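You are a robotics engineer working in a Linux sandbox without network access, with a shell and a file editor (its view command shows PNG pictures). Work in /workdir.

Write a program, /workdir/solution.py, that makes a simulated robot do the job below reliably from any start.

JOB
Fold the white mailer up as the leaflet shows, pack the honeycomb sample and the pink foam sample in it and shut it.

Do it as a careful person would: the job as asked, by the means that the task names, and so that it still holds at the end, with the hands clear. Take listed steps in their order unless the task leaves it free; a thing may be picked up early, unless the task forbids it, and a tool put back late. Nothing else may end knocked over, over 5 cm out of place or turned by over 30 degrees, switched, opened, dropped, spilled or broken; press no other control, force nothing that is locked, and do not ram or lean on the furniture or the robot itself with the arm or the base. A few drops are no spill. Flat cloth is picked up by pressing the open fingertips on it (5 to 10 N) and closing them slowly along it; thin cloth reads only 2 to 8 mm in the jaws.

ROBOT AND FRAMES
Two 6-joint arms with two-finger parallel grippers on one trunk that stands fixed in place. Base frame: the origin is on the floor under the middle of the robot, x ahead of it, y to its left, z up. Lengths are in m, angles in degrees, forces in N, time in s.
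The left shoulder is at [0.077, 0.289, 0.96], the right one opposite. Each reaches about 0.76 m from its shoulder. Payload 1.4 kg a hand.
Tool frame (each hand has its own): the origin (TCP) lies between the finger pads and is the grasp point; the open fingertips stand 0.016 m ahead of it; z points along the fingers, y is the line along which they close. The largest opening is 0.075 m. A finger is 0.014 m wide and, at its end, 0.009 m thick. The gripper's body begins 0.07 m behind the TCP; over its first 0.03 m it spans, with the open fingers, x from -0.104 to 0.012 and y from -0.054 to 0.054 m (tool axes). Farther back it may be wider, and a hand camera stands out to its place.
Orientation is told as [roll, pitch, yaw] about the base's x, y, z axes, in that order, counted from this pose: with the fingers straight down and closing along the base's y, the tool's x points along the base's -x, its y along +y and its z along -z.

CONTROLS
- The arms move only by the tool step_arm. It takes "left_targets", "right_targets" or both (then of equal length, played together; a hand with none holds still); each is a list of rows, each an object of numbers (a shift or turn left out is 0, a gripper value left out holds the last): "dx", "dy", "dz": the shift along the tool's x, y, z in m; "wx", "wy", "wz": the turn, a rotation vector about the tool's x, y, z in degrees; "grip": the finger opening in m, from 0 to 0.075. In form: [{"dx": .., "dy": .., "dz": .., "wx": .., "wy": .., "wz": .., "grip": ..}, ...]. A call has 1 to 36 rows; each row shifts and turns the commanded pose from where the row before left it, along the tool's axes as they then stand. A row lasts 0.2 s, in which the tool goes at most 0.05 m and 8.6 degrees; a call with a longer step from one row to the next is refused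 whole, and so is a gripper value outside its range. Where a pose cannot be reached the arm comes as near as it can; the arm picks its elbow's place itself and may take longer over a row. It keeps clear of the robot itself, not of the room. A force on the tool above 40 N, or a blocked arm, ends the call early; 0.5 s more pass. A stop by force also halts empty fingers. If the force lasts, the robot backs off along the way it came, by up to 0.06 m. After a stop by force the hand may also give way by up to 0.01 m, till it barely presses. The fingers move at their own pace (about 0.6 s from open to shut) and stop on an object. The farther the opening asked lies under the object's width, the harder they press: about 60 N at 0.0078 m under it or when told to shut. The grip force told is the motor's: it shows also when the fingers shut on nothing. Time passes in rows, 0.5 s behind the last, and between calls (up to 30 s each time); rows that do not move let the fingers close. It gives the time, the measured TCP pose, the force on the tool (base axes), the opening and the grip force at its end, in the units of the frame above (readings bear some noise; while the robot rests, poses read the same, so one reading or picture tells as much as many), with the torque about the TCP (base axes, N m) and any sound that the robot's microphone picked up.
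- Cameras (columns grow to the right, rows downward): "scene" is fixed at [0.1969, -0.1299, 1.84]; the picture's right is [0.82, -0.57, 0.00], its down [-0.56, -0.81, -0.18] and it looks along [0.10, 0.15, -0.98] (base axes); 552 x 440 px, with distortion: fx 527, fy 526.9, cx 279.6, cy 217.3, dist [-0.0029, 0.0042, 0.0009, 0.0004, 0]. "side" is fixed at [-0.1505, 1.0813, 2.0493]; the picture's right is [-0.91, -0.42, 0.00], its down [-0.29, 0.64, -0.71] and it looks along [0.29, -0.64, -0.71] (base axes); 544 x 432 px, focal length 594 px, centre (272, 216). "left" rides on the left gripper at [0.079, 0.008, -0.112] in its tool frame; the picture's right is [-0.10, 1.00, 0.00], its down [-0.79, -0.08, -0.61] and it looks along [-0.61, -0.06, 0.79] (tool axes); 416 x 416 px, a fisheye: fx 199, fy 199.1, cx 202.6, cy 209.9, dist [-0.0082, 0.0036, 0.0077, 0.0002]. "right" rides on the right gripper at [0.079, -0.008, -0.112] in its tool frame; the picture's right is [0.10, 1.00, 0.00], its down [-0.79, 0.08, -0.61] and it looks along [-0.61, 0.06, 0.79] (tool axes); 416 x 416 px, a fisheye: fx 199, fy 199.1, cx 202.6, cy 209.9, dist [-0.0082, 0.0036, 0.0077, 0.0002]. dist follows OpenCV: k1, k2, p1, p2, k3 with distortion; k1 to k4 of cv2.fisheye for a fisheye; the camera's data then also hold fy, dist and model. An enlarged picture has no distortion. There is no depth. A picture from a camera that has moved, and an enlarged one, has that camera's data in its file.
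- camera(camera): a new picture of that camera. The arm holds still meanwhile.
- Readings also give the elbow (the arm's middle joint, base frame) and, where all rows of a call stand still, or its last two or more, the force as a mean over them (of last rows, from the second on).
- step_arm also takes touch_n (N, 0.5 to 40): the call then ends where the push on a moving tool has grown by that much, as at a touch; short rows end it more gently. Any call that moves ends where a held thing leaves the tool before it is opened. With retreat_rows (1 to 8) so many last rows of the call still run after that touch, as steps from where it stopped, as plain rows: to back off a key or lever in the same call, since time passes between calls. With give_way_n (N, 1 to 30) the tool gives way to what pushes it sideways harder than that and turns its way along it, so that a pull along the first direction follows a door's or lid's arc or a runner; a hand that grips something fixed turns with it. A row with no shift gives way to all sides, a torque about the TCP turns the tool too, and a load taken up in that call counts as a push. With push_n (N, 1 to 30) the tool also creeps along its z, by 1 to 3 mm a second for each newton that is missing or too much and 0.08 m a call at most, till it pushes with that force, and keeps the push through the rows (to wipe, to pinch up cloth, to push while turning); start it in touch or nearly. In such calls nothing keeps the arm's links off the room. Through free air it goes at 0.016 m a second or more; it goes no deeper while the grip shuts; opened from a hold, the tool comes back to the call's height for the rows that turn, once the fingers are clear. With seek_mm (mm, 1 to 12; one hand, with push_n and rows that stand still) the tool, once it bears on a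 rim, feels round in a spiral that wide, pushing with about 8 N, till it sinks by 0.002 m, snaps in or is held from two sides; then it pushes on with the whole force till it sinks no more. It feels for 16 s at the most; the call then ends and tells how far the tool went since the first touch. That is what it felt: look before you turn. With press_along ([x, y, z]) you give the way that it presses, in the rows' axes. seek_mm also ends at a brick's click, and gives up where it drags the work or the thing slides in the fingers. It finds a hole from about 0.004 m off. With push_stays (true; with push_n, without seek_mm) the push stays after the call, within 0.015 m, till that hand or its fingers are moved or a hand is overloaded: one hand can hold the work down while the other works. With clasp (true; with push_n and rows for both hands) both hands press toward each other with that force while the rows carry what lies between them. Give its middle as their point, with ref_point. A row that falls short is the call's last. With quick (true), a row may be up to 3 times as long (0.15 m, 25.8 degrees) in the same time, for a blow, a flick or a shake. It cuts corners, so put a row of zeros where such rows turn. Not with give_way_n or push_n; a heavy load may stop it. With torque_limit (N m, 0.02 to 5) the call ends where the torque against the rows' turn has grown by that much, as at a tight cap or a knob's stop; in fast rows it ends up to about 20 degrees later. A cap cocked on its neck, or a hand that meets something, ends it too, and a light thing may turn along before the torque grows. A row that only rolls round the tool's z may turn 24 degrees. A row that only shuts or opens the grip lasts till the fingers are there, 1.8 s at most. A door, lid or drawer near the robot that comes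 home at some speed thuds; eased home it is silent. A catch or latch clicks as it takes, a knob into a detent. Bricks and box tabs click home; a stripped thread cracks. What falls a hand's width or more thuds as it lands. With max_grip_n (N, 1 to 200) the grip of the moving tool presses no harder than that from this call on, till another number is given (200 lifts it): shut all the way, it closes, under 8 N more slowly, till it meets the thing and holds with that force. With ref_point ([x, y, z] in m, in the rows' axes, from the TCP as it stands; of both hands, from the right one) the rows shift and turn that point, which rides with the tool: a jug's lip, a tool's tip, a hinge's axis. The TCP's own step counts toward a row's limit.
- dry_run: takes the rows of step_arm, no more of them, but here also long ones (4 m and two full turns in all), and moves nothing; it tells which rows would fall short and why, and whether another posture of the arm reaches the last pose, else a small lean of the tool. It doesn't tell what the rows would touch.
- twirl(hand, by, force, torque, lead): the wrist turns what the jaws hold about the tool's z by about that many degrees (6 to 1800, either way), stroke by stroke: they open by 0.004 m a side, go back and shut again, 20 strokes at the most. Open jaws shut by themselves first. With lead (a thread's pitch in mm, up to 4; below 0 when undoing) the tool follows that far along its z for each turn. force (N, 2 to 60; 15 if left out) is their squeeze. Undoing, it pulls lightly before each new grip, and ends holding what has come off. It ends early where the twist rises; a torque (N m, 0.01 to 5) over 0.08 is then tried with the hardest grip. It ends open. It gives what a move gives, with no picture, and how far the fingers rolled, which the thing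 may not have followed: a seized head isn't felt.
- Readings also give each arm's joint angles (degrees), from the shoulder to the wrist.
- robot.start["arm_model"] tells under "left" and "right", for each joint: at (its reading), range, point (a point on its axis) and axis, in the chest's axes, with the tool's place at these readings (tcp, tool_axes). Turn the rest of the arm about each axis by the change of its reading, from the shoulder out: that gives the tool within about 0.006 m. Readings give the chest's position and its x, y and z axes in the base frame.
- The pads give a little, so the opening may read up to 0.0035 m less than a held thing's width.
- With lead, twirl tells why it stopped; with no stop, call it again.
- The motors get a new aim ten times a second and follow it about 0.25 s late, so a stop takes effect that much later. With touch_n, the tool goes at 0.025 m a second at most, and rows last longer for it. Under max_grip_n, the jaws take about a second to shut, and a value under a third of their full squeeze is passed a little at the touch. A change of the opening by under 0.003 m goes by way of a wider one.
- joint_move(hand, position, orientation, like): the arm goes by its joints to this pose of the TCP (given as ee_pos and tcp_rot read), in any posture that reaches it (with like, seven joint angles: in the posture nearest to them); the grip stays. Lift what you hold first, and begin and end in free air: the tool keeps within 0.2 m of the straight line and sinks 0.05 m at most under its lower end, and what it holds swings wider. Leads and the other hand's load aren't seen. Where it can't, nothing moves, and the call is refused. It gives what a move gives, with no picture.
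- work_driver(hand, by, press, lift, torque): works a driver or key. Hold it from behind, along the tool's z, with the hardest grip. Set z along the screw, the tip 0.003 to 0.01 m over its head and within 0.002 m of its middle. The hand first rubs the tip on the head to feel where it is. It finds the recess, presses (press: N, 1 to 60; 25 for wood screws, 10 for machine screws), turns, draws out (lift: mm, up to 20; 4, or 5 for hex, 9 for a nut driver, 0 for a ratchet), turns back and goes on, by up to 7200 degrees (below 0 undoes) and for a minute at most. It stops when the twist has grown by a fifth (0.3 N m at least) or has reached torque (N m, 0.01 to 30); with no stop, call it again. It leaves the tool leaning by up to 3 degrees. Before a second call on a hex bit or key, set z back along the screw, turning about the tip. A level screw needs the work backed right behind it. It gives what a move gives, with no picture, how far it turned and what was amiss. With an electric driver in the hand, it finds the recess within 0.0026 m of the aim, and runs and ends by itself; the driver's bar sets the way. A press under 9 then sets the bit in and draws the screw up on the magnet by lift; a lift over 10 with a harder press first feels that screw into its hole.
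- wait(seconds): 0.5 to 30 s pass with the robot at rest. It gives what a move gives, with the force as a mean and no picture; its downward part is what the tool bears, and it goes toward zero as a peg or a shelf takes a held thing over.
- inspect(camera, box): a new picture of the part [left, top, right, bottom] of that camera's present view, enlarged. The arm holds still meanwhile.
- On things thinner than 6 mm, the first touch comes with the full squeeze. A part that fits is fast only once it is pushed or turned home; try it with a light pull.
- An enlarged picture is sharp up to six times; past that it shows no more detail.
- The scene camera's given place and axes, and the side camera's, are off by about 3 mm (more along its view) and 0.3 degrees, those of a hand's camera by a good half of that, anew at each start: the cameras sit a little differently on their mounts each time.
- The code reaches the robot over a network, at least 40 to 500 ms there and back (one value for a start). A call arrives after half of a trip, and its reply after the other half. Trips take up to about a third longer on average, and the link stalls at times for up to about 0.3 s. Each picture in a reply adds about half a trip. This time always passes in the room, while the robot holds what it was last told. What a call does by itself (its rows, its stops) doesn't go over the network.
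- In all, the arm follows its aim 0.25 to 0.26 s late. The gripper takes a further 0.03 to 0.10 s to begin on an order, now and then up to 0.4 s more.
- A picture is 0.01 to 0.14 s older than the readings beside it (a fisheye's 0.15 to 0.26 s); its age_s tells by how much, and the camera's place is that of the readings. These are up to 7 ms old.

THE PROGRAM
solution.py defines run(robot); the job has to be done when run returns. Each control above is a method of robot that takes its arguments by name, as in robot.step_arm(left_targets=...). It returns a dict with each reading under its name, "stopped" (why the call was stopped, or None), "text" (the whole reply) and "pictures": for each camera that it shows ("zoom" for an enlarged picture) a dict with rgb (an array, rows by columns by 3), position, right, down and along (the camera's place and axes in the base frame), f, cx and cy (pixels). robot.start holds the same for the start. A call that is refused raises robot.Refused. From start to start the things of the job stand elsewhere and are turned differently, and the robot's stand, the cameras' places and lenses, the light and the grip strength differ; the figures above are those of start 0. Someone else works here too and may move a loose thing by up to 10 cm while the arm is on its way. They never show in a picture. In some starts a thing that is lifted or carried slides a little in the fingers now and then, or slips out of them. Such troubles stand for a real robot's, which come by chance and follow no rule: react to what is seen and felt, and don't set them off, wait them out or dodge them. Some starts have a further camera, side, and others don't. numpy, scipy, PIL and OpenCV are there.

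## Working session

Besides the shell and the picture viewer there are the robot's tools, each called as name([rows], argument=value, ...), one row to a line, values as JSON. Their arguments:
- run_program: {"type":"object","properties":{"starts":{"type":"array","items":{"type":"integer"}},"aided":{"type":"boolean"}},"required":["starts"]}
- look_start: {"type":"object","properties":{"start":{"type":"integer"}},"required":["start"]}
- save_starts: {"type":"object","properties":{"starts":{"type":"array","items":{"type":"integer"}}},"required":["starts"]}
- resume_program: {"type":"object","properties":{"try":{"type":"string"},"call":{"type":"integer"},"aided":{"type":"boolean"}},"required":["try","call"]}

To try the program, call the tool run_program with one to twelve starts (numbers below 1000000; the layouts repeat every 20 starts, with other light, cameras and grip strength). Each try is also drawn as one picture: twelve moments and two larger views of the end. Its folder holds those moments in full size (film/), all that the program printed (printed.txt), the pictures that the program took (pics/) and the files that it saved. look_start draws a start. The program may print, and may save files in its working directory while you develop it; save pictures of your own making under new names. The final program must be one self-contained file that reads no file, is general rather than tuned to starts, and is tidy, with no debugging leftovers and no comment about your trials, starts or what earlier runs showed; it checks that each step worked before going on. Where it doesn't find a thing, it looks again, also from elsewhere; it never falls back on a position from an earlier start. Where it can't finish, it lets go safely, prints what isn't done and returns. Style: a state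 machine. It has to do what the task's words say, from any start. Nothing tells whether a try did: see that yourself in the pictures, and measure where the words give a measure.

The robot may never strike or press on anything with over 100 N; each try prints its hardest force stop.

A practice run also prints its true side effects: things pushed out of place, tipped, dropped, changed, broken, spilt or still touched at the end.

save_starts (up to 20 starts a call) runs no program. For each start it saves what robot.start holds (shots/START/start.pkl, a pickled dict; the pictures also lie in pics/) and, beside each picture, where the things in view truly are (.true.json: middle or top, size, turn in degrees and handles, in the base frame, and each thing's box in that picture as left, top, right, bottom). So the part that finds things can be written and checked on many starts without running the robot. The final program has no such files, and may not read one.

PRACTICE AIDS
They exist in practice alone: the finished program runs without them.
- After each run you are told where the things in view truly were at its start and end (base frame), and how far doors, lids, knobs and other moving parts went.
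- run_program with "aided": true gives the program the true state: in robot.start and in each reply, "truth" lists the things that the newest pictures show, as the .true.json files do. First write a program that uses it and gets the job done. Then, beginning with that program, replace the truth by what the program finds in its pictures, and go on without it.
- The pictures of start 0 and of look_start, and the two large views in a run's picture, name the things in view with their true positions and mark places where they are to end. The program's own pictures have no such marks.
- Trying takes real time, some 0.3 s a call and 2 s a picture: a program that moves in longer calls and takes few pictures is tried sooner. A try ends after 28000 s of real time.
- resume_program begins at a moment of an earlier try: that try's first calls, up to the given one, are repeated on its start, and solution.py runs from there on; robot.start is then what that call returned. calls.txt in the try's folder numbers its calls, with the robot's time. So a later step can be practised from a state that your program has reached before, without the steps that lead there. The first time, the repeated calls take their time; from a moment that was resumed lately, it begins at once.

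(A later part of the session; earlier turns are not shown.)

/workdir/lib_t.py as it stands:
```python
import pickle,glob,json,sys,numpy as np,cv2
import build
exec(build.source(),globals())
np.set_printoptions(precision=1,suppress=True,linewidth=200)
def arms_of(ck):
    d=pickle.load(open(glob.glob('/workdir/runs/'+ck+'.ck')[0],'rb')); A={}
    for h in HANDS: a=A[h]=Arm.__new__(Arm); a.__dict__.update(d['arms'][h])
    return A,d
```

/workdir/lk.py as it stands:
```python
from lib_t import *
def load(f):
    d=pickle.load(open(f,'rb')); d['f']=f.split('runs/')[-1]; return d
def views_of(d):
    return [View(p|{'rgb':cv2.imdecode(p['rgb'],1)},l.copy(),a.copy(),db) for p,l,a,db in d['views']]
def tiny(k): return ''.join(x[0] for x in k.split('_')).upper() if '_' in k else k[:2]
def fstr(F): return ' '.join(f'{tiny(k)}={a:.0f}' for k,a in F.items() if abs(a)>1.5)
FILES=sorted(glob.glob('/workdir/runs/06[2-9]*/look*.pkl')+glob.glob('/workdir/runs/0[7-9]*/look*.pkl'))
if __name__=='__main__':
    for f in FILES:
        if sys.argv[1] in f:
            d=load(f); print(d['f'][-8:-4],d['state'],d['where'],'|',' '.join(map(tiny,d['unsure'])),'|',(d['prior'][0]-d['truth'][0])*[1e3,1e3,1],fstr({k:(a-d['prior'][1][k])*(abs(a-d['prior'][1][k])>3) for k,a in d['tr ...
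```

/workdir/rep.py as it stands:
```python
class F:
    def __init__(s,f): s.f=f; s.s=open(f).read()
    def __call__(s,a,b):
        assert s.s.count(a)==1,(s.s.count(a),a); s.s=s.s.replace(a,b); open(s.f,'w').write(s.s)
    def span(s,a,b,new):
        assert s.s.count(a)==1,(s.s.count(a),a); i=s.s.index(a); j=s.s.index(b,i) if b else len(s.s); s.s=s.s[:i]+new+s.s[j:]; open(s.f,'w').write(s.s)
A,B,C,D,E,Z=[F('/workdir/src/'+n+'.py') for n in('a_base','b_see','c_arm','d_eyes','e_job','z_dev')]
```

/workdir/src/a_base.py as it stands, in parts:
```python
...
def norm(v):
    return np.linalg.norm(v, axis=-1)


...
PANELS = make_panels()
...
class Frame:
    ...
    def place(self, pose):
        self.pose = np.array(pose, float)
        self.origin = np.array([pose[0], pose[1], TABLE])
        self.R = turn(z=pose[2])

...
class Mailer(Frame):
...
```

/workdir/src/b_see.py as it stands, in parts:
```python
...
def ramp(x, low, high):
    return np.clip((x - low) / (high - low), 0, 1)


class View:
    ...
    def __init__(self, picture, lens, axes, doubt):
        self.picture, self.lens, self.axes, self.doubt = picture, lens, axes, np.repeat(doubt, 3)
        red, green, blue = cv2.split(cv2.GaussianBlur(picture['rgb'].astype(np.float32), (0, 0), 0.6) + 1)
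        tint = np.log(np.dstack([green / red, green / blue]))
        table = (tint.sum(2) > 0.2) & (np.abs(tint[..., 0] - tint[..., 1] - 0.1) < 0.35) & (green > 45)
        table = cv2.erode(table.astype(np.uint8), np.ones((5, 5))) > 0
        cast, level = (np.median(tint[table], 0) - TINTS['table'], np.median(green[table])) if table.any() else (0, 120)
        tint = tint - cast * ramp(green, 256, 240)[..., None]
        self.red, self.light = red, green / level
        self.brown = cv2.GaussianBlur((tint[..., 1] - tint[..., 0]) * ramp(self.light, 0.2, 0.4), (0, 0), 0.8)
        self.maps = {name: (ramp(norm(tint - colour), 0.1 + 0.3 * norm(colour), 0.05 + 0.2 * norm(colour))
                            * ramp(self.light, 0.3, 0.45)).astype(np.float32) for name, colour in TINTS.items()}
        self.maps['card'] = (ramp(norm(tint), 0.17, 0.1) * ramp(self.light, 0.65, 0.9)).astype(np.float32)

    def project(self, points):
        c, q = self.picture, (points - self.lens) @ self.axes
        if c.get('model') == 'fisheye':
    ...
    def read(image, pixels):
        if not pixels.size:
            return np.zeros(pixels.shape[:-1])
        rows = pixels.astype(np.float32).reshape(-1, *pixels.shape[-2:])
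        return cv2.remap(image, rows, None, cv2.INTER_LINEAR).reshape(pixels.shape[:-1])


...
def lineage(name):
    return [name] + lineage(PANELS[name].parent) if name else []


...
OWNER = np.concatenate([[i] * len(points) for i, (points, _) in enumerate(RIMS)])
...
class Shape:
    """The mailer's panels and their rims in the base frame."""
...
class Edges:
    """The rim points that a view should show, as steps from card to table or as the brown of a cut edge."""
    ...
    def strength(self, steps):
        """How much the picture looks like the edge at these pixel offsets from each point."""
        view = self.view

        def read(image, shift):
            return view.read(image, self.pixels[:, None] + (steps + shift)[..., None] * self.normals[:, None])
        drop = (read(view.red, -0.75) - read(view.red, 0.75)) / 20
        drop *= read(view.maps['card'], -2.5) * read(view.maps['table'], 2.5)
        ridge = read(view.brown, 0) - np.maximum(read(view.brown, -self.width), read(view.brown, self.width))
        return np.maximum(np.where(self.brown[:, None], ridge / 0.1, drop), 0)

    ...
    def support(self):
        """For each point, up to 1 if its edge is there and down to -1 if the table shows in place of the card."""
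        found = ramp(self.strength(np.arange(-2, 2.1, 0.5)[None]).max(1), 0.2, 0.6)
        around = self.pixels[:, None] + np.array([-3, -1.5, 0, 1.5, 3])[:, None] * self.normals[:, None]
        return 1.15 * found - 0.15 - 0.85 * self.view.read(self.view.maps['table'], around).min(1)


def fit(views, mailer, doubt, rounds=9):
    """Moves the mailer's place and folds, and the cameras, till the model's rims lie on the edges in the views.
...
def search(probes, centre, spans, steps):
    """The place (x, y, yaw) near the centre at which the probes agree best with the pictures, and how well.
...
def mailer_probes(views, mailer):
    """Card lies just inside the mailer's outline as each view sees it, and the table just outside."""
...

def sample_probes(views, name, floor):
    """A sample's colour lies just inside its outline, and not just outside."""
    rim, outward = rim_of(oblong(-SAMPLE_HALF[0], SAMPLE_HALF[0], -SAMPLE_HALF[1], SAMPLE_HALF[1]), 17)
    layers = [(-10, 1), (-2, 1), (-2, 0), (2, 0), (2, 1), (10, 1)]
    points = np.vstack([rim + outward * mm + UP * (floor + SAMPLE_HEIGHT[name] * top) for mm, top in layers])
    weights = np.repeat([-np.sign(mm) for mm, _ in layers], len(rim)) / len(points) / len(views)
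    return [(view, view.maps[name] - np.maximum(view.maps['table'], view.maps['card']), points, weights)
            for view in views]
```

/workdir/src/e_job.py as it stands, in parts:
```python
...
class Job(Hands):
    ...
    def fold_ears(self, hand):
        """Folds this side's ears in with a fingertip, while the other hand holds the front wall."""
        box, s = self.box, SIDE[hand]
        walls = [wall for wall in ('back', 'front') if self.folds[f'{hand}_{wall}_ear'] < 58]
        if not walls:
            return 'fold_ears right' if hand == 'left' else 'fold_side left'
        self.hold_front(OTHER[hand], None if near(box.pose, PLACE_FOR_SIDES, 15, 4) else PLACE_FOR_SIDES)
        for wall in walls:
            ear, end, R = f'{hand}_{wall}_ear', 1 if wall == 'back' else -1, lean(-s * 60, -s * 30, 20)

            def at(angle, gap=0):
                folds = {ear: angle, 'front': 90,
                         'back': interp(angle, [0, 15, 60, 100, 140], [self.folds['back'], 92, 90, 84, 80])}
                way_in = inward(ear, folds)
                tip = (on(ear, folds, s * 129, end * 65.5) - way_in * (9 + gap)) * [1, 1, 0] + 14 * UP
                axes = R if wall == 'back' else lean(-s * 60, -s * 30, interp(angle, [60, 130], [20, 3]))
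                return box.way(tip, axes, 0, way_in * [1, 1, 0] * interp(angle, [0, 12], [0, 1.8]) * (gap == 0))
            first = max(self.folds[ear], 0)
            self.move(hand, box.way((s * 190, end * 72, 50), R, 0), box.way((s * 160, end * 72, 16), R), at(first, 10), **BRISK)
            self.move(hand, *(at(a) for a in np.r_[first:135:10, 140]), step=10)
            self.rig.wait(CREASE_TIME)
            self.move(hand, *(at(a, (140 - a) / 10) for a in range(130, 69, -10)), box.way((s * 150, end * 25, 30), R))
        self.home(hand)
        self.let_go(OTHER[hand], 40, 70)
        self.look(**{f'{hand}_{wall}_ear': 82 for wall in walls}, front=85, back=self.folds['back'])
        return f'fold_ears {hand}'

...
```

View /workdir/v/a.png

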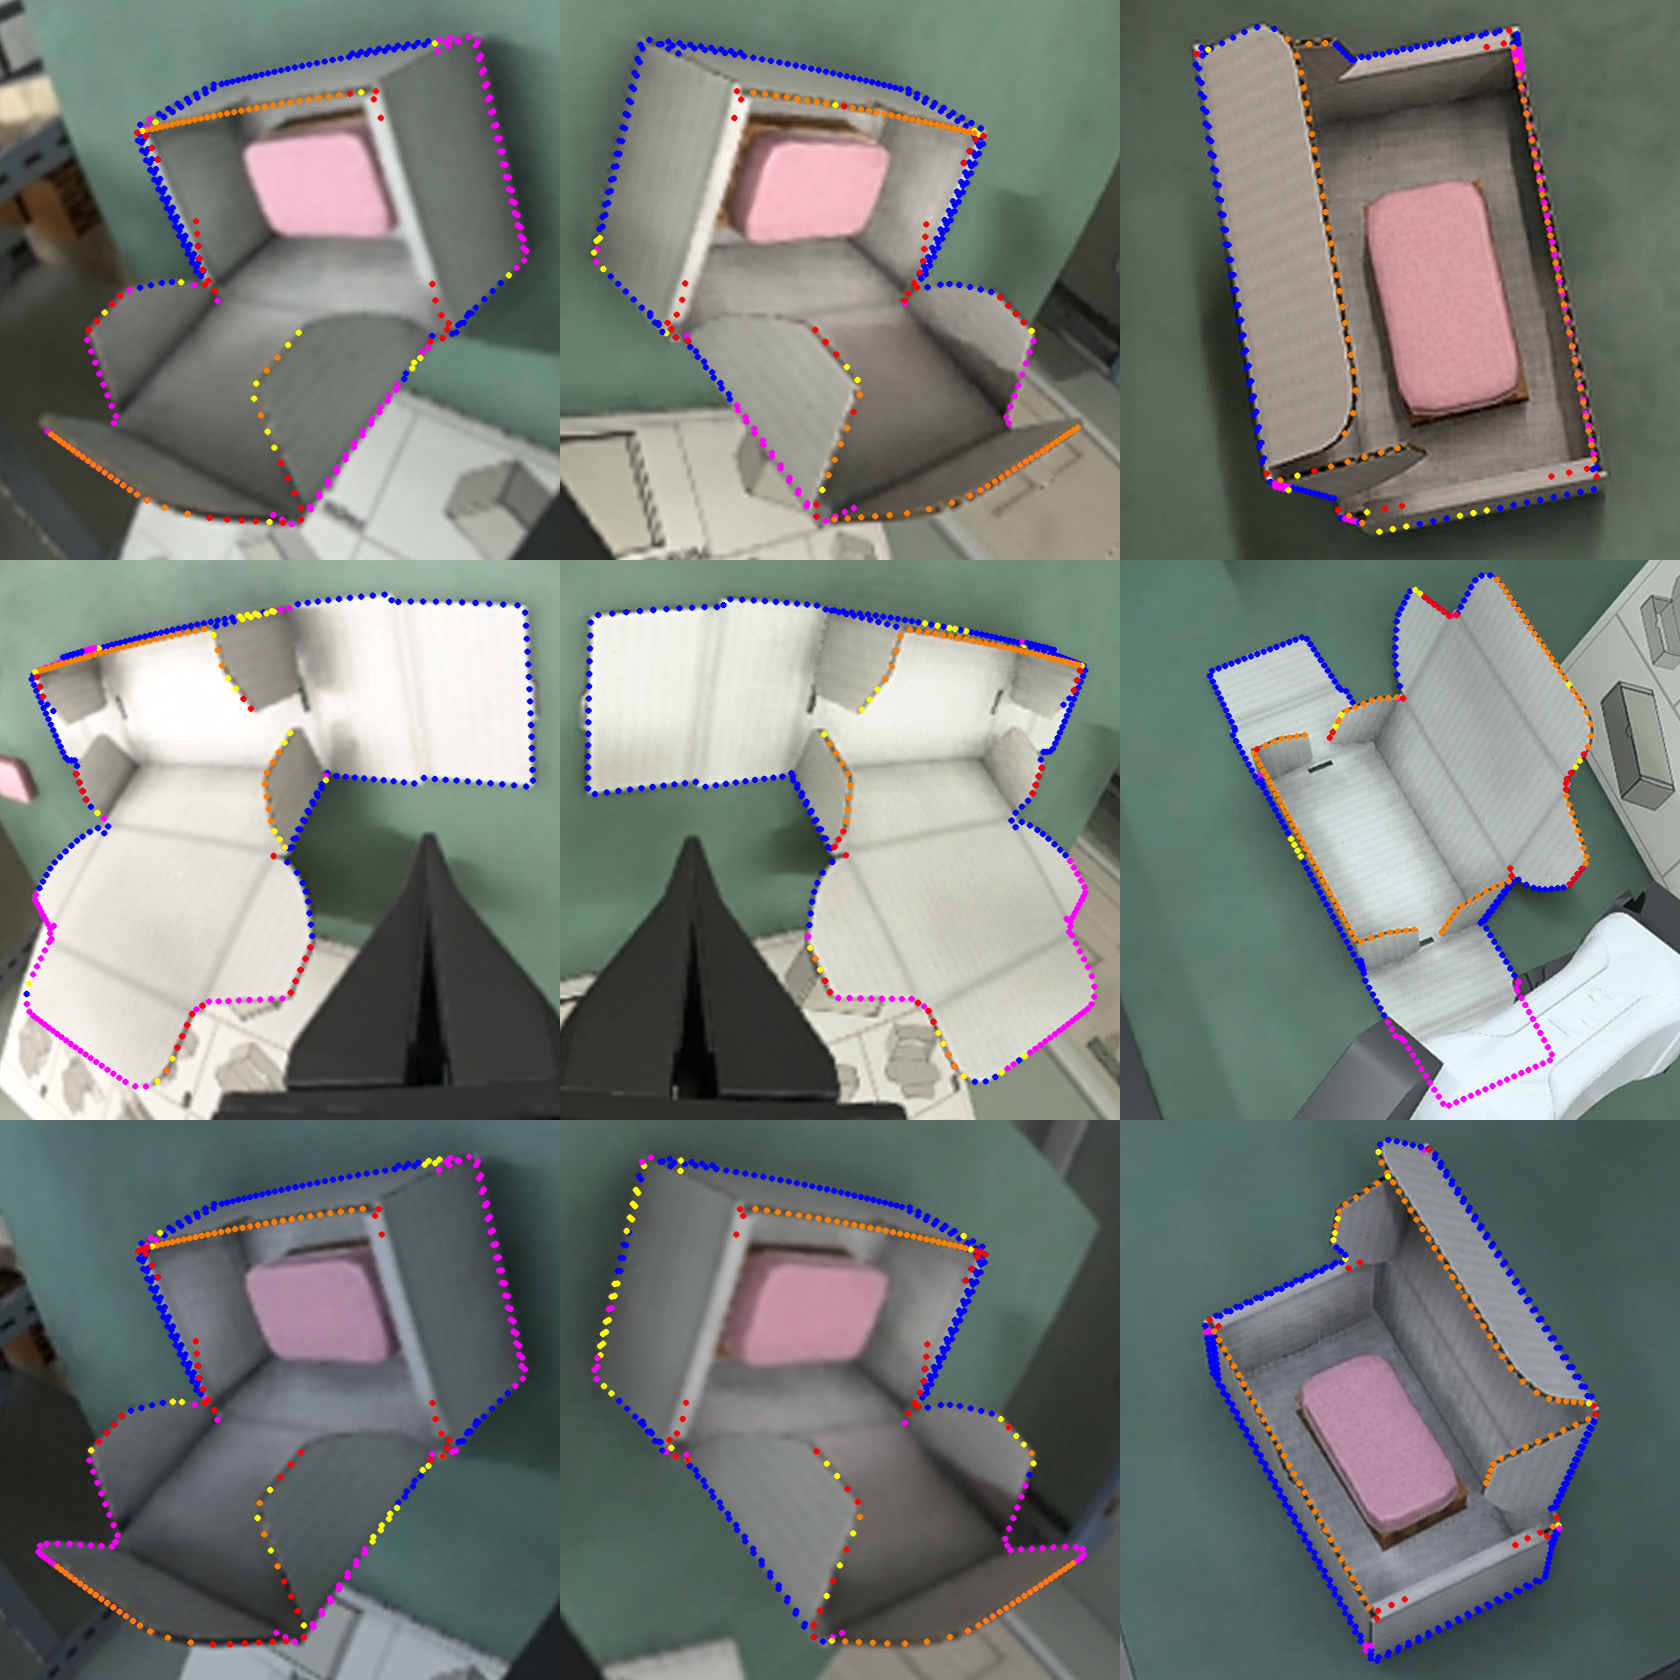

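```bash
cd /workdir; cat > /tmp/p.py <<'EOF'
from rep import *
B("""        drop = (read(view.red, -0.75) - read(view.red, 0.75)) / 20
        drop *= read(view.maps['card'], -2.5) * read(view.maps['table'], 2.5)
""","""        drop = (read(view.red, -0.75) - read(view.red, 0.75)) / 20
        drop *= read(view.solid, -2.5) * read(view.maps['table'], 2.5)
""")
B("""        self.maps['card'] = (ramp(norm(tint), 0.17, 0.1) * ramp(self.light, 0.65, 0.9)).astype(np.float32)
""","""        self.maps['card'] = (ramp(norm(tint), 0.17, 0.1) * ramp(self.light, 0.65, 0.9)).astype(np.float32)
        self.solid = (ramp(norm(tint), 0.2, 0.12) * ramp(self.light, 0.4, 0.55)
                      * interp(self.light, [0.6, 1.2], [2, 1])).astype(np.float32)
""")
B.span("def sample_probes","def sample_probes",'''def support(views, mailer, names=PANELS):
    """How well the views bear out each visible rim point of these panels."""
    shape, among = Shape(mailer), np.isin(OWNER, [list(PANELS).index(name) for name in names])
    return np.concatenate([Edges(view, shape, among).support() for view in views])


def scan(views, mailer, name, unsure):
    """Tries a fold at all its angles, and takes the best if the views clearly favour it over the present one."""
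    shares = {name: 0.6, name.replace('inner', 'top'): 0.4} if name.endswith('inner') else {name: 1}
    loose = set(unsure) - set(shares) - set(lineage(name))
    names = [panel for panel in PANELS if name in lineage(panel) and not loose & set(lineage(panel))]
    present = sum(mailer.folds[fold] for fold in shares)

    def score(angle):
        trial = Mailer(mailer.pose, mailer.folds | {fold: angle * share for fold, share in shares.items()})
        return support(views, trial, names).sum() - interp(abs(angle - present), [0, 25], [0, 6])
    most = 60 if name == 'base' else 190 if len(shares) > 1 else 125
    best = max(np.r_[present, 0:most:3 * len(shares)], key=score)
    if best != present:
        mailer.folds.update({fold: best * share for fold, share in shares.items()})


def track(views, mailer, unsure, reach):
    """Finds the mailer within a reach (m) of its last place, and then its folds. Returns the mean support."""
    spans, steps = np.array([1, 1, 300]) * reach, np.array([1, 1, 400]) * reach / 6
    mailer.place(search(mailer_probes(views, mailer), mailer.pose, spans, steps)[0])
    poses = [(view.lens, view.axes) for view in views]
    for _ in range(2):
        for name in PANELS:
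            if name in unsure and not name.endswith('top'):
                scan(views, mailer, name, unsure)
        for view, pose in zip(views, poses):
            view.lens, view.axes = pose
        fit(views, mailer, np.r_[0.004, 0.004, 1.5, [5 if name in unsure else 3 * (name != 'base') for name in PANELS]])
    return support(views, mailer).mean()


''')
EOF
python /tmp/p.py; cat > ev0.py <<'EOF'
from lk import *
import time
from multiprocessing import Pool
cv2.setNumThreads(1)
MODE=sys.argv[1]; SEL=sys.argv[2:] 
EXP={'fold_side':None}
def expected(d):
    s,*h=d['state'].split(); h=h[0] if h else ''; u=d['unsure']
    return d['prior'][1]
def one(f):
    d=load(f); V=views_of(d); m=Mailer(*d['prior']); t0=time.time(); uns=d['unsure']
    if MODE=='fail':   # expectation of the next step on this picture
        L=[g for g in FILES if g.split('/')[-2]==f.split('/')[-2] and g>f]; nx=next((n for n in map(load,L) if n['unsure']),None)
        if not nx: return
        uns=nx['unsure']; m=Mailer(*d['truth'][:2]); m.folds.update({k:nx['prior'][1][k] for k in uns})
    if MODE=='moved':
        r=np.random.RandomState(int(f[-8:-4])); a=r.rand()*6.28; m.place(m.pose+[.1*np.cos(a),.1*np.sin(a),r.uniform(-20,20)])
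    q=track(V,m,uns,.024); q0=q
    if q<.3:
        V=views_of(d); m=Mailer(m.pose if 0 else d['prior'][0] if MODE!='moved' else m.pose,d['prior'][1]); q=track(V,m,uns,.15)
    e=(m.pose-d['truth'][0])*[1e3,1e3,1]
    return d['f'],d['state'],d['where'],e,{k:m.folds[k]-a for k,a in d['truth'][1].items()},(q0,q),time.time()-t0,uns,d['truth'][1]
if __name__=='__main__':
    R=[r for r in Pool(2).map(one,[f for f in FILES if not SEL or any(s in f for s in SEL)],1) if r]
    E=np.array([r[3] for r in R]); print(np.median(np.abs(E),0),np.abs(E).max(0),np.mean([r[6] for r in R]),np.percentile([r[5][1] for r in R],[0,2,10,50]).round(2).tolist(),np.percentile([r[5][0] for r in R],[0,50,90,100]).round(2).tolist())
    for r in R:
        if norm(r[3][:2])>2.5 or abs(r[3][2])>1 or max(abs(a)-6*(k[-3:] in('top','ner')) for k,a in r[4].items())>6 or r[5][1]<.35: print(r[0][2:].replace('look','').replace('.pkl',''),r[1],r[2],r[3],' '.join(f'{tiny(k)}{"*"*(k in r[7])}={r[8][k]:.0f}{a:+.0f}' for k,a in r[4].items() if abs(a)>4+6*(k[-3:] in('top','ner'))),np.round(r[5],2).tolist())
EOF
export OMP_NUM_THREADS=1 OPENBLAS_NUM_THREADS=1; time python ev0.py ok | cut -c1-170 | head -60
```

```text
[0.4 0.3 0.1] [111.  255.2  88.8] 3.7489899976833447 [0.12, 0.4, 0.46, 0.66] [-0.83, 0.66, 0.77, 0.9]
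2_start10/0318 fold_side left fold_side [ 0.8 -0.8 -0.1] LFE=89-6 LI*=98+17 [0.7, 0.7]
2_start10/0364 fold_side right fold_side [ 0.5 -0.   0.1] RBE=89-9 RI*=99+17 [0.66, 0.66]
2_start10/0457 fold_tuck hold_front [ 3.6 -0.9 -0.1] LO=90-6 [0.45, 0.45]
2_start10/0617 shut_lid shut_lid [-0.4 -0.3  0.3] fr*=91+10 [0.83, 0.83]
2_start19/0143 fold_front fold_front [-111.  -255.2  -88.8] fr*=72+33 ba*=37+77 LO=-44+44 ba*=37-33 [-0.83, 0.12]
2_start5/0162 fold_back fold_back [-5.7  0.2 -0.2] ba=13+9 fr=82-13 ba=0+11 [0.47, 0.47]
2_start5/0279 fold_side left fold_side [ 0.6 -1.2 -0.2] LBE=89-7 LI*=99+18 [0.68, 0.68]
2_start5/0325 fold_side right fold_side [ 0.1 -0.3 -0.2] RBE=89-4 RI*=98+17 RFE=89-4 [0.7, 0.7]
3_start10/0318 fold_side left fold_side [ 0.5 -0.3 -0.1] LI*=99+14 [0.7, 0.7]
3_start10/0371 fold_side right fold_side [ 0.6  0.2 -0.1] RBE=89-8 RT*=84-11 RI*=96+21 [0.69, 0.69]
3_start10/0512 fold_tuck hold_front [ 3.5  0.1 -0.3] LO=90-5 [0.45, 0.45]
3_start14/0295 fold_side left fold_side [ 0.2 -0.5 -0.1] LI*=99+18 [0.68, 0.68]
3_start14/0343 fold_side right fold_side [0.2 0.2 0. ] RO*=90-6 RI*=98+16 [0.68, 0.68]
3_start14/0489 fold_tuck hold_front [4.8 0.9 0. ] LO=90-5 [0.42, 0.42]
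3_start14/0664 shut_lid shut_lid [ 0.8 -0.1  0.1] li*=91-7 [0.89, 0.89]
3_start19/0278 fold_side left fold_side [ 0.2 -1.7 -0.1] LFE=89-5 LI*=100+17 [0.67, 0.67]
3_start19/0337 fold_side right fold_side [ 0.2  0.4 -0.1] RBE=89-8 RI*=99+16 [0.68, 0.68]
3_start19/0485 fold_tuck hold_front [7.1 2.6 0.7] fr=91-6 ba=6-6 [0.44, 0.44]
3_start19/0506 fold_tuck fold_tuck [-2.2 -1.9  0.1] fr=86-6 RO=90+5 ba=0+6 [0.72, 0.72]
3_start5/0271 fold_side left fold_side [ 0.6 -0.7 -0.1] LBE=89-4 LI*=97+20 [0.7, 0.7]
3_start5/0317 fold_side right fold_side [ 0.  -0.1 -0. ] RBE=89-8 RI*=99+15 RO*=90-5 RFE=89-7 [0.73, 0.73]
3_start5/0481 fold_tuck hold_front [3.2 0.4 0.4]  [0.49, 0.49]
3_start7/0282 fold_side left fold_side [-0.3 -0.9 -0. ] LBE=89-5 LI*=99+18 LFE=89-4 [0.73, 0.73]
3_start7/0345 fold_side right fold_side [ 0.  -0.5 -0.1] RI*=99+16 RBE=89-4 RO*=90-5 [0.73, 0.73]
3_start7/0490 fold_tuck hold_front [5.7 0.8 0.2] fr=91-6 ba=5-5 [0.4, 0.4]
3_start7/0512 fold_tuck fold_tuck [-2.6 -1.2 -0.1] fr=85-6 ba=0+5 [0.77, 0.77]
real	7m31.278s
user	14m39.678s
sys	0m3.366s
```

```bash
cd /workdir; cat > /tmp/p.py <<'EOF'
from rep import *
B("{name: 0.6, name.replace('inner', 'top'): 0.4}","{name: 0.55, name.replace('inner', 'top'): 0.45}")
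B("190 if len(shares) > 1","181 if len(shares) > 1")
EOF
python /tmp/p.py; export OMP_NUM_THREADS=1 OPENBLAS_NUM_THREADS=1; time python ev0.py fail 063_start14 063_start19 063_start5 | cut -c1-170 | head -60
```

```text
[0.4 0.3 0.1] [7.1 2.1 0.7] 5.926979409947115 [0.34, 0.38, 0.47, 0.64] [0.24, 0.64, 0.74, 0.79]
3_start14/0209 fold_ears left fold_ears [ 0.1 -0.1  0. ] RFE*=-1+14 [0.71, 0.71]
3_start14/0343 fold_side right fold_side [0.2 0.3 0. ] RO=90-6 [0.67, 0.67]
3_start14/0489 fold_tuck hold_front [4.1 0.8 0. ] fr=90-8 ba=86+4 RW=-0+7 tu*=1+19 [0.34, 0.34]
3_start19/0166 fold_back fold_back [ 0.  -0.2  0.1] LFE*=-1+73 [0.71, 0.71]
3_start19/0195 fold_ears left fold_ears [ 0.2 -0.4  0.1] RFE*=-1+82 [0.68, 0.68]
3_start19/0485 fold_tuck hold_front [7.1 2.1 0.7] fr=91-6 ba=6-6 [0.24, 0.44]
3_start5/0166 fold_back fold_back [ 0.5 -0.3  0. ] LFE*=-1+79 [0.72, 0.72]
3_start5/0481 fold_tuck hold_front [2.1 0.9 0.3] fr=89-6 [0.47, 0.47]
real	4m27.319s
user	8m42.340s
sys	0m2.675s
```

```bash
cd /workdir; ALL=1 W=230 ./lg 063_start2 "fold_ears right" | sed -E 's/ (LW|RW|RO|RT|RI)=[0-9-]+//g' | sed -n '1,200p' | grep -v "^=====" | awk 'NR>14' | head -75
```

```text
219 home r[227 -10 131] e[-3 0 1] r0 f0 g0.0/42 LBE=86 LFE=81 RFE=89 fr=89 RBE=84 ba=68 | [-1.5 0.7] 0.5
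220 let_go l[-52 -53 31] e[0 3 -1] r0 f0 g40.4/0 LBE=86 LFE=81 RFE=89 fr=82 RBE=84 ba=68 | [-1.6 0.6] 0.6
221 let_go l[-84 -55 94] e[1 1 0] r0 f0 g40.4/0 LBE=86 LFE=81 RFE=89 fr=82 RBE=84 ba=68 | [-1.6 0.6] 0.6
222 home l[-231 -8 129] e[-1 2 -1] r0 f0 g0.0/42 LBE=86 LFE=81 RFE=89 fr=82 RBE=84 ba=68 | [-1.6 0.6] 0.6
226 LOOK [382.3 187.1 -84.6] fr=82 ba=68 LFE=81 LBE=86 RFE=89 RBE=84
229 fold_side r[161 115 147] e[-3 3 -4] r1 f0 g54.6/0 LBE=86 LFE=81 RFE=89 fr=82 RBE=84 ba=68 | [0.1 0.1] -0.0
230 fold_side r[68 93 98] e[-2 3 1] r1 f0 g54.6/0 LBE=86 LFE=81 RFE=89 fr=82 RBE=84 ba=68 | [0.1 0.1] -0.0
231 fold_side r[67 95 96] e[-3 5 -1] r1 f0 g2.3/60 LBE=86 LFE=81 RFE=89 fr=82 RBE=84 ba=68 li=2 | [-1.5 0.7] -1.0
232 fold_side r[70 55 105] e[0 4 0] r0 f4 g2.3/60 LBE=86 LFE=81 RFE=89 fr=82 RBE=84 ba=88 li=2 | [2. 1.2] -0.3
233 fold_side r[71 54 102] e[1 2 -3] r0 f9 g2.3/60 LBE=86 LFE=81 RFE=89 fr=82 RBE=84 ba=88 li=2 | [2. 1.2] -0.4
237 LOOK [383.7 185.2 -84.9] fr=82 ba=88 li=2 LFE=81 LBE=86 RFE=89 RBE=84
238 meet_edge l[-233 -24 16] e[1 -2 0] r0 f0 g0.0/41 LBE=86 LFE=81 RFE=89 fr=82 RBE=84 ba=88 li=2 | [-0.3 0. ] -0.1
239 meet_edge l[-235 -22 6] e[0 0 1] r0 f0 g0.0/41 LBE=86 LFE=81 RFE=89 fr=82 RBE=84 ba=88 li=2 | [-0.3 0. ] -0.1
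242 meet_edge l[-235 -20 -1] e[-1 2 0] r0 f4 g0.0/41 LBE=86 LFE=81 RFE=89 fr=82 RBE=84 ba=88 li=2 | [-0.3 -0.2] -0.2
243 meet_edge l[-233 -21 -1] e[0 -1 0] r0 f5 g0.0/41 LBE=86 LFE=81 RFE=89 fr=82 RBE=84 ba=88 li=2 | [-0.3 -0.1] -0.2
244 meet_edge l[-233 -21 -2] e[-2 0 -1] r0 f5 g0.0/41 LBE=86 LFE=81 RFE=89 fr=82 RBE=84 ba=88 li=2 | [-0.3 -0.1] -0.2
245 meet_edge l[-231 -20 -1] e[0 0 0] r0 f7 g0.0/41 LBE=85 LFE=81 RFE=89 fr=82 RBE=84 ba=88 li=2 | [-0.4 -0.1] -0.2
246 meet_edge l[-226 -22 -1] e[3 -2 0] r1 f7 g0.0/41 LBE=85 LFE=81 RFE=89 fr=82 RBE=84 ba=89 li=2 | [0.5 0.8] 0.4
247 meet_edge l[-226 -22 -1] e[-1 0 0] r0 f7 g0.0/41 LBE=85 LFE=81 RFE=89 fr=82 RBE=84 ba=90 | [0.9 1.1] 0.6
248 lift_by_edge l[-100 -24 117] e[0 -2 -5] r1 f3 g0.0/41 LI=7 LT=8 LO=87 LBE=89 LFE=89 RFE=89 fr=82 RBE=84 ba=90 | [1. 0.5] 0.6
249 lift_by_edge l[-196 -18 81] e[0 4 2] r0 f0 g0.0/41 LO=43 LBE=86 LFE=81 RFE=89 fr=82 RBE=84 ba=89 | [0.6 0.3] 0.3
250 fold_side l[-217 -21 86] e[1 1 -1] r0 f0 g0.0/41 LO=42 LBE=86 LFE=81 RFE=89 fr=82 RBE=84 ba=89 | [0.6 0.5] 0.5
254 LOOK [384.7 184.7 -84.6] fr=82 ba=89 LFE=81 LBE=86 LO=42 RFE=89 RBE=84
255 roll_inner_w l[-117 -9 89] e[-3 1 -3] r1 f0 g0.0/41 LI=2 LT=2 LO=84 LBE=89 LFE=88 RFE=89 fr=82 RBE=84 ba=90 | [-0.1 -0.3] -0.0
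256 roll_inner_w l[-93 -11 50] e[1 -1 -1] r0 f4 g42.6/1 LI=69 LT=60 LO=86 LBE=89 LFE=88 RFE=89 fr=79 RBE=84 ba=90 | [-0. -0.2] 0.1
257 waited LI=69 LT=60 LO=86 LBE=89 LFE=88 RFE=89 fr=79 RBE=84 ba=90 | [-0.4 -0.7] -0.1
258 latch l[-87 -6 28] e[4 5 4] r1 f2 g34.2/0 LI=88 LT=62 LO=88 LBE=89 LFE=89 RFE=89 fr=79 RBE=84 ba=90 | [-0.6 -0.9] -0.0
259 latch l[-87 -6 27] e[8 6 3] r2 f0 g34.3/0 LI=88 LT=62 LO=88 LBE=89 LFE=89 RFE=89 fr=79 RBE=84 ba=90 | [-0.6 -0.8] -0.0
   ! 260 ['stopped in row 4 (left hand): the held thing left the tool; the commanded pose is now the measured one']
263 latch l[-95 -7 26] e[0 5 2] r1 f0 g8.9/6 LI=119 LT=60 LO=90 LBE=90 LFE=90 RFE=89 fr=80 RBE=84 ba=90 | [0.1 -1.7] 0.2
264 latch l[-95 -6 24] e[0 5 2] r1 f5 g9.1/7 LI=119 LT=61 LO=90 LBE=90 LFE=90 RFE=89 fr=80 RBE=84 ba=90 | [0. -1.6] 0.2
265 latch l[-96 -6 22] e[-1 6 2] r1 f9 g9.1/7 LI=119 LT=61 LO=90 LBE=90 LFE=90 RFE=89 fr=80 RBE=84 ba=90 | [0. -1.6] 0.2
266 latch l[-96 -5 19] e[-1 7 1] r1 f13 g9.1/8 LI=119 LT=61 LO=90 LBE=90 LFE=90 RFE=89 fr=80 RBE=84 ba=90 | [0. -1.6] 0.2
267 latch l[-96 -4 15] e[-1 8 0] r1 f15 g9.1/8 LI=118 LT=61 LO=90 LBE=90 LFE=90 RFE=89 fr=80 RBE=84 ba=90 | [0. -1.6] 0.2
268 latch l[-95 -5 15] e[0 6 -4] r0 f3 g9.0/7 LI=118 LT=61 LO=90 LBE=90 LFE=90 RFE=89 fr=80 RBE=84 ba=90 | [-0.2 -3.7] 0.1
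269 latch l[-94 -6 19] e[1 6 -1] r0 f0 g21.9/0 LI=114 LT=56 LO=90 LBE=90 LFE=89 RFE=89 fr=80 RBE=84 ba=89 | [-0.4 -3.5] -0.2
270 latch l[-94 -7 22] e[1 5 -2] r1 f0 g21.9/0 LI=114 LT=55 LO=90 LBE=90 LFE=89 RFE=89 fr=80 RBE=84 ba=89 | [-0.4 -3.5] -0.0
271 latch l[-96 -7 23] e[-1 4 -2] r0 f0 g8.5/25 LI=121 LT=59 LO=90 LBE=90 LFE=90 RFE=89 fr=80 RBE=84 ba=89 | [-0.3 -3.6] 0.1
272 latch l[-95 -7 21] e[0 5 -1] r0 f5 g9.3/2 LI=119 LT=60 LO=90 LBE=90 LFE=90 RFE=89 fr=80 RBE=84 ba=89 | [-0.3 -3.6] 0.1
273 latch l[-96 -6 17] e[-1 5 -3] r0 f9 g9.1/2 LI=119 LT=60 LO=90 LBE=90 LFE=90 RFE=89 fr=80 RBE=84 ba=89 | [-0.3 -3.6] 0.1
274 latch l[-96 -6 14] e[-1 6 -4] r1 f13 g9.1/2 LI=119 LT=61 LO=90 LBE=90 LFE=90 RFE=89 fr=80 RBE=84 ba=89 | [-0.3 -3.6] 0.1
275 latch l[-96 -6 10] e[-1 5 -5] r1 f15 g9.1/2 LI=119 LT=61 LO=90 LBE=90 LFE=90 RFE=89 fr=80 RBE=84 ba=89 | [-0.3 -3.6] 0.1
276 latch l[-95 -9 13] e[0 3 -6] r1 f3 g9.1/1 LI=119 LT=61 LO=90 LBE=90 LFE=90 RFE=89 fr=80 RBE=84 ba=89 li=4 ba=3 | [-0.4 -6.7] 0.2
277 latch l[-93 -8 17] e[2 4 -3] r1 f0 g22.3/0 LI=114 LT=55 LO=90 LBE=90 LFE=89 RFE=89 fr=80 RBE=84 ba=87 li=3 | [-0.4 -7.1] 0.1
278 latch l[-93 -8 22] e[2 4 -2] r1 f0 g22.3/1 LI=114 LT=54 LO=90 LBE=90 LFE=89 RFE=89 fr=80 RBE=84 ba=87 li=3 | [-0.5 -6.6] 0.1
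279 latch l[-95 -8 22] e[1 3 -2] r1 f0 g8.3/12 LI=120 LT=59 LO=90 LBE=90 LFE=90 RFE=89 fr=80 RBE=84 ba=87 li=3 | [-0.4 -6.6] 0.2
280 latch l[-96 -8 22] e[-1 4 0] r0 f5 g8.3/13 LI=120 LT=60 LO=90 LBE=90 LFE=90 RFE=89 fr=80 RBE=84 ba=87 li=3 | [-0.4 -6.7] 0.3
281 latch l[-97 -8 21] e[-1 4 1] r0 f9 g8.3/13 LI=119 LT=60 LO=90 LBE=90 LFE=90 RFE=89 fr=80 RBE=84 ba=87 li=3 | [-0.4 -6.7] 0.3
282 latch l[-97 -8 20] e[-1 4 2] r0 f13 g8.9/14 LI=119 LT=61 LO=90 LBE=90 LFE=90 RFE=89 fr=80 RBE=84 ba=87 li=3 | [-0.4 -6.6] 0.2
283 latch l[-97 -6 17] e[-2 6 2] r1 f15 g9.0/14 LI=118 LT=61 LO=90 LBE=90 LFE=90 RFE=89 fr=80 RBE=84 ba=87 li=3 | [-0.4 -6.6] 0.2
284 latch l[-95 -6 17] e[0 6 -2] r0 f3 g8.7/14 LI=118 LT=61 LO=90 LBE=90 LFE=90 RFE=89 fr=80 RBE=84 ba=87 li=3 | [-0.4 -6.6] 0.2
285 latch l[-94 -7 19] e[1 5 -1] r0 f0 g21.8/1 LI=114 LT=56 LO=90 LBE=90 LFE=89 RFE=89 fr=80 RBE=84 ba=87 li=3 | [-0.4 -6.8] 0.1
286 latch l[-93 -7 23] e[2 5 -1] r1 f0 g21.8/0 LI=113 LT=54 LO=90 LBE=89 LFE=89 RFE=89 fr=80 RBE=84 ba=87 li=3 | [-0.5 -6.8] 0.1
287 let_go l[-92 -7 24] e[3 4 -1] r1 f0 g39.8/0 LI=105 LT=51 LO=89 LBE=89 LFE=89 RFE=89 fr=80 RBE=84 ba=87 li=3 | [-0.5 -6.7] 0.0
288 let_go l[-94 -40 87] e[1 4 1] r1 f0 g39.8/0 LI=71 LT=36 LO=52 LBE=86 LFE=81 RFE=89 fr=80 RBE=84 ba=87 li=3 | [-0.5 -6.7] 0.0
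289 home l[-232 -9 130] e[-2 1 0] r1 f0 g0.3/46 LI=71 LT=36 LO=52 LBE=86 LFE=81 RFE=89 fr=80 RBE=84 ba=87 li=3 | [-0.5 -6.6] 0.1
290 let_go r[69 50 103] e[1 0 -2] r0 f0 g50.1/0 LI=71 LT=36 LO=52 LBE=86 LFE=81 RFE=89 fr=80 RBE=84 ba=81 | [-0.6 -6.6] 0.1
291 let_go r[163 51 165] e[2 2 2] r0 f0 g50.1/0 LI=71 LT=36 LO=52 LBE=86 LFE=81 RFE=89 fr=80 RBE=84 ba=81 | [-0. -7.6] -0.4
292 home r[228 -9 131] e[-3 1 1] r0 f0 g0.0/46 LI=71 LT=36 LO=52 LBE=86 LFE=81 RFE=89 fr=80 RBE=84 ba=81 | [-0.1 -7.5] -0.4
296 LOOK [377.2 184.1 -85. ] fr=80 ba=81 LFE=81 LBE=86 LO=52 LT=36 LI=71 RFE=89 RBE=84
299 fold_side r[163 76 161] e[-1 0 0] r0 f0 g55.1/0 LI=71 LT=36 LO=52 LBE=86 LFE=81 RFE=89 fr=80 RBE=84 ba=81 | [0. 0.] 0.0
300 fold_side r[69 66 103] e[-1 -1 -1] r0 f0 g55.1/0 LI=71 LT=36 LO=52 LBE=86 LFE=81 RFE=89 fr=80 RBE=84 ba=81 | [0. -0.1] -0.0
301 fold_side r[69 67 103] e[-1 0 -1] r0 f0 g2.3/60 LI=71 LT=36 LO=52 LBE=86 LFE=81 RFE=89 fr=80 RBE=84 ba=81 | [0.1 -2. ] -0.0
302 fold_side r[71 51 103] e[1 -1 -2] r1 f4 g2.3/60 LI=71 LT=35 LO=52 LBE=86 LFE=81 RFE=89 fr=80 RBE=84 ba=88 | [1.9 -3.5] -0.2
303 fold_side r[72 50 101] e[2 -2 -4] r1 f9 g2.3/60 LI=71 LT=35 LO=52 LBE=86 LFE=81 RFE=89 fr=80 RBE=84 ba=88 | [1.9 -3.5] -0.2
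307 LOOK [373.8 182.  -85.2] fr=80 ba=88 LFE=81 LBE=86 LO=52 LT=35 LI=71 RFE=89 RBE=84
308 roll_inner_w l[-118 -9 91] e[-4 1 -1] r1 f0 g0.3/46 LI=71 LT=35 LO=52 LBE=86 LFE=81 RFE=89 fr=80 RBE=84 ba=88 li=2 | [-0.1 0. ] 0.0
309 roll_inner_w l[-94 -13 63] e[1 -3 12] r1 f4 g41.9/0 LI=77 LT=39 LO=64 LBE=86 LFE=95 RFE=89 fr=81 RBE=84 ba=88 li=2 | [-0.1 0.1] -0.1
310 waited LI=77 LT=40 LO=63 LBE=86 LFE=95 RFE=89 fr=82 RBE=84 ba=88 li=2 | [-0.1 0.5] -0.2
   ! 311 ['stopped in row 7 (left hand): the force on the tool passed its limit at 45 N (the readings are from after the stop); the commanded pose is now the m
311 latch l[-92 -9 66] e[-1 3 41] r1 f2 g33.9/0 LI=77 LT=40 LO=64 LBE=86 LFE=96 RFE=89 fr=83 RBE=84 ba=88 li=2 | [-0.2 0.8] -0.3
TROUBLE stopped in row 7 (left hand): the force on the tool passed its limit at 45 N (the readings are from after the stop); the commanded pose is now the measured one
```

```bash
cd /workdir; for r in 062_start10 062_start5 063_start10 063_start14 063_start19 063_start5 063_start7; do echo $r; ALL=1 W=260 ./lg $r "fold_side left" "pack" | grep -E "roll_inner|latch|click" | python -c "
import sys,re
out=[]
for l in sys.stdin:
    if 'click' in l: out.append('CLICK'); continue
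    if '!' in l: continue
    s='L' if ' l[' in l else 'R'; g=lambda k:(re.search(r' %s=(\S+)'%k,l) or [0,'-'])[1]
    out.append(f'{s}:{g(\"fr\")}/{g(\"ba\")},{g(s+\"T\")}/{g(s+\"I\")},g'+re.search(r' g(\S+)',l)[1].split('/')[1])
print(' '.join(out))
"; done; grep -h "fold_front" runs/063_start*/log.txt | grep -E "fr=1[34]" | cut -c1-130; grep -h -B1 -A3 "waited" runs/063_start2/log.txt | head -8 | cut -c1-150
```

```text
062_start10
L:83/87,2/2,g37 L:82/87,85/38,g0 L:84/87,92/54,g1 L:84/87,92/53,g1 L:84/87,69/111,g29 L:84/87,69/111,g29 L:84/87,70/111,g30 L:84/87,70/110,g29 L:84/87,71/110,g30 L:84/87,71/109,g30 L:84/87,70/108,g0 L:84/87,70/108,g0 L:84/87,69/109,g4 L:84/87,69/110,g4 L:84/87,79/101,g2 CLICK L:84/87,81/99,g3 L:84/87,81/99,g2 L:84/87,81/98,g0 L:84/87,81/98,g0 R:84/87,7/-,g42 R:84/87,92/28,g1 R:85/87,95/49,g0 R:85/87,95/51,g1 R:85/87,69/110,g10 R:85/87,72/108,g10 R:85/87,80/101,g11 CLICK R:85/87,80/100,g11 R:85/87,80/100,g11 R:85/87,80/99,g0 R:85/87,80/99,g0
062_start5
L:82/83,2/2,g37 L:83/82,85/34,g1 L:83/83,89/58,g1 L:83/83,89/58,g0 L:83/83,69/110,g7 L:83/83,76/104,g8 CLICK L:83/83,81/99,g9 L:83/83,81/99,g9 L:83/83,80/99,g0 L:83/83,80/99,g0 R:83/83,13/2,g39 R:83/83,88/33,g1 R:83/83,90/54,g0 R:83/83,90/55,g1 R:83/83,69/109,g8 R:83/83,69/109,g7 R:83/83,69/109,g8 CLICK R:83/83,82/98,g8 R:83/83,82/98,g7 R:83/83,81/98,g0 R:83/83,81/98,g0
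063_start10
L:83/88,2/2,g38 L:83/88,90/31,g1 L:85/88,95/53,g0 L:85/88,95/52,g0 L:85/88,70/105,g21 L:85/88,69/110,g10 L:85/88,69/110,g11 CLICK L:85/88,81/99,g9 L:85/88,81/99,g9 L:85/88,81/99,g0 L:85/88,81/99,g0 R:85/88,2/-,g42 R:85/88,96/23,g1 R:86/88,98/46,g1 R:86/88,98/47,g1 R:86/88,70/109,g3 R:86/88,70/110,g32 R:86/88,71/110,g33 R:86/88,71/109,g33 R:86/88,71/109,g33 R:86/88,71/109,g33 R:86/88,76/103,g0 R:86/88,77/102,g0 R:86/88,77/102,g2 CLICK R:86/88,84/96,g3 R:86/88,84/96,g3 R:86/88,84/96,g0 R:86/88,84/96,g0
063_start14
L:83/88,2/2,g39 L:83/87,90/30,g1 L:85/87,95/53,g0 L:85/87,95/52,g1 L:84/87,70/110,g28 L:84/87,70/110,g28 L:84/88,70/110,g29 L:84/88,70/110,g29 L:84/88,70/110,g29 L:84/88,71/109,g29 L:84/87,70/106,g0 L:84/87,70/106,g0 L:83/87,69/109,g3 L:83/87,69/110,g4 L:83/87,69/110,g4 L:83/87,78/102,g2 CLICK L:83/87,81/99,g3 L:83/87,81/99,g2 L:83/87,80/99,g0 L:83/87,80/99,g0 R:83/87,11/2,g40 R:83/87,91/28,g1 R:84/87,94/50,g1 R:84/87,94/52,g1 R:84/87,69/109,g9 R:84/87,69/109,g9 R:84/87,69/109,g9 CLICK R:84/87,81/99,g10 R:84/87,81/99,g8 R:84/87,81/98,g0 R:84/87,81/98,g0
063_start19
L:82/91,3/-,g38 L:82/91,81/42,g0 L:83/90,89/60,g1 L:83/90,89/60,g0 L:83/90,68/112,g23 L:83/90,69/111,g23 L:83/90,69/111,g23 L:83/90,69/111,g23 L:83/90,77/103,g24 L:83/90,78/103,g23 L:83/90,77/102,g0 L:83/90,77/102,g0 L:83/90,77/103,g28 L:83/90,79/102,g2 CLICK L:83/90,80/100,g2 L:83/90,80/100,g2 L:83/90,80/100,g0 L:83/90,80/100,g0 R:83/90,6/2,g42 R:83/90,89/31,g2 R:84/90,92/52,g0 R:84/90,91/54,g1 R:84/90,69/111,g18 R:84/90,69/111,g18 R:84/90,69/111,g18 R:84/90,70/111,g18 R:84/90,70/110,g18 R:84/90,71/109,g18 R:84/90,69/93,g1 R:84/90,69/91,g0 R:84/90,69/110,g9 CLICK R:84/90,80/100,g8 R:84/90,80/100,g9 R:84/90,81/100,g0 R:84/90,80/99,g0
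063_start5
L:83/88,2/-,g36 L:83/88,90/27,g1 L:85/88,95/51,g0 L:85/88,95/52,g0 L:83/88,69/109,g10 L:83/88,69/109,g10 L:83/88,69/109,g10 CLICK L:83/88,82/98,g9 L:83/88,82/98,g8 L:83/88,82/98,g0 L:83/88,82/98,g0 R:83/88,3/2,g39 R:83/88,90/27,g1 R:84/88,94/50,g0 R:84/88,94/50,g1 R:84/88,69/109,g12 R:84/88,69/109,g12 R:84/88,69/110,g12 R:84/88,69/110,g12 CLICK R:84/88,81/100,g13 R:84/88,81/100,g11 R:84/88,80/99,g0 R:84/88,80/99,g0
063_start7
L:83/86,2/2,g37 L:83/86,88/32,g1 L:84/86,93/53,g1 L:84/86,93/53,g1 L:84/86,69/111,g22 L:84/86,69/111,g22 L:84/86,69/111,g22 CLICK L:84/86,80/100,g23 L:84/86,80/100,g23 L:84/86,80/99,g0 L:84/86,80/99,g0 R:84/86,2/-,g40 R:84/86,92/26,g1 R:85/86,96/49,g1 R:85/86,95/51,g1 R:85/86,69/111,g23 R:85/86,69/111,g23 R:85/86,70/110,g23 R:85/86,70/110,g23 R:85/86,71/109,g23 R:85/86,71/109,g23 R:85/86,70/109,g0 R:85/86,70/109,g0 R:85/86,69/111,g23 R:85/86,70/110,g17 R:85/86,69/111,g16 R:85/86,69/110,g6 R:85/86,69/110,g6 R:85/86,75/105,g4 R:85/86,75/104,g0 R:85/86,75/104,g0 R:85/86,76/104,g8 R:85/86,80/101,g10 CLICK R:85/86,80/100,g10 R:85/86,80/100,g9 R:85/86,80/99,g0 R:85/86,80/99,g0
180 fold_front l[41 -26 24] e[1 0 1] r0 f4 g2.4/55 ba=28 fr=139 RFE=-4 LFE=-4 | [1. -1.5] 0.3
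148 fold_front l[41 -23 23] e[1 2 0] r0 f4 g2.4/56 fr=139 RFE=-4 LFE=-4 ba=28 | [0. 0.5] -0.4
134 fold_front l[43 -20 25] e[3 6 2] r2 f4 g2.2/55 fr=138 ba=29 LFE=-3 RFE=-4 | [1.2 3.8] 0.2
137 fold_front l[43 -23 23] e[3 2 0] r1 f4 g2.4/60 LFE=-2 RFE=-2 fr=137 ba=31 | [1.4 1.9] -0.1
134 fold_front l[42 -22 23] e[2 4 0] r1 f4 g2.6/53 ba=28 LFE=-4 fr=138 RFE=-4 | [0.4 0.9] 0.2
145 fold_front l[42 -23 24] e[2 2 1] r1 f4 g2.4/54 ba=28 RFE=-4 LFE=-4 fr=139 | [0.4 0.9] -0.3
137 fold_front l[43 -23 23] e[3 2 0] r1 f4 g2.4/60 LFE=-2 RFE=-2 fr=137 ba=31 | [1.4 1.9] -0.1
138 waited LFE=-4 RFE=-4 fr=137 ba=31 | [1.3 2. ] 0.2
139 fold_front l[39 -57 35] e[-1 -3 0] r1 f2 g2.4/60 fr=86 ba=32 | [-2.9 -4. ] 0.2
140 press r[148 -1 7] e[2 -6 -5] r1 f0 g0.1/46 fr=86 ba=32 | [-2.8 -4.2] 0.2
141 press r[150 -1 1] e[3 -6 -5] r2 f14 g0.1/46 fr=86 ba=32 | [-2.7 -4.2] 0.2
--
160 fold_back l[17 -109 109] e[-3 -3 1] r1 f2 g0.1/43 fr=82 RBE=-3 ba=137 li=14 tu=3 | [-0.1 -0.8] 0.3
161 waited fr=82 RBE=-5 ba=138 li=13 tu=3 | [-0.1 -0.9] 0.4
```

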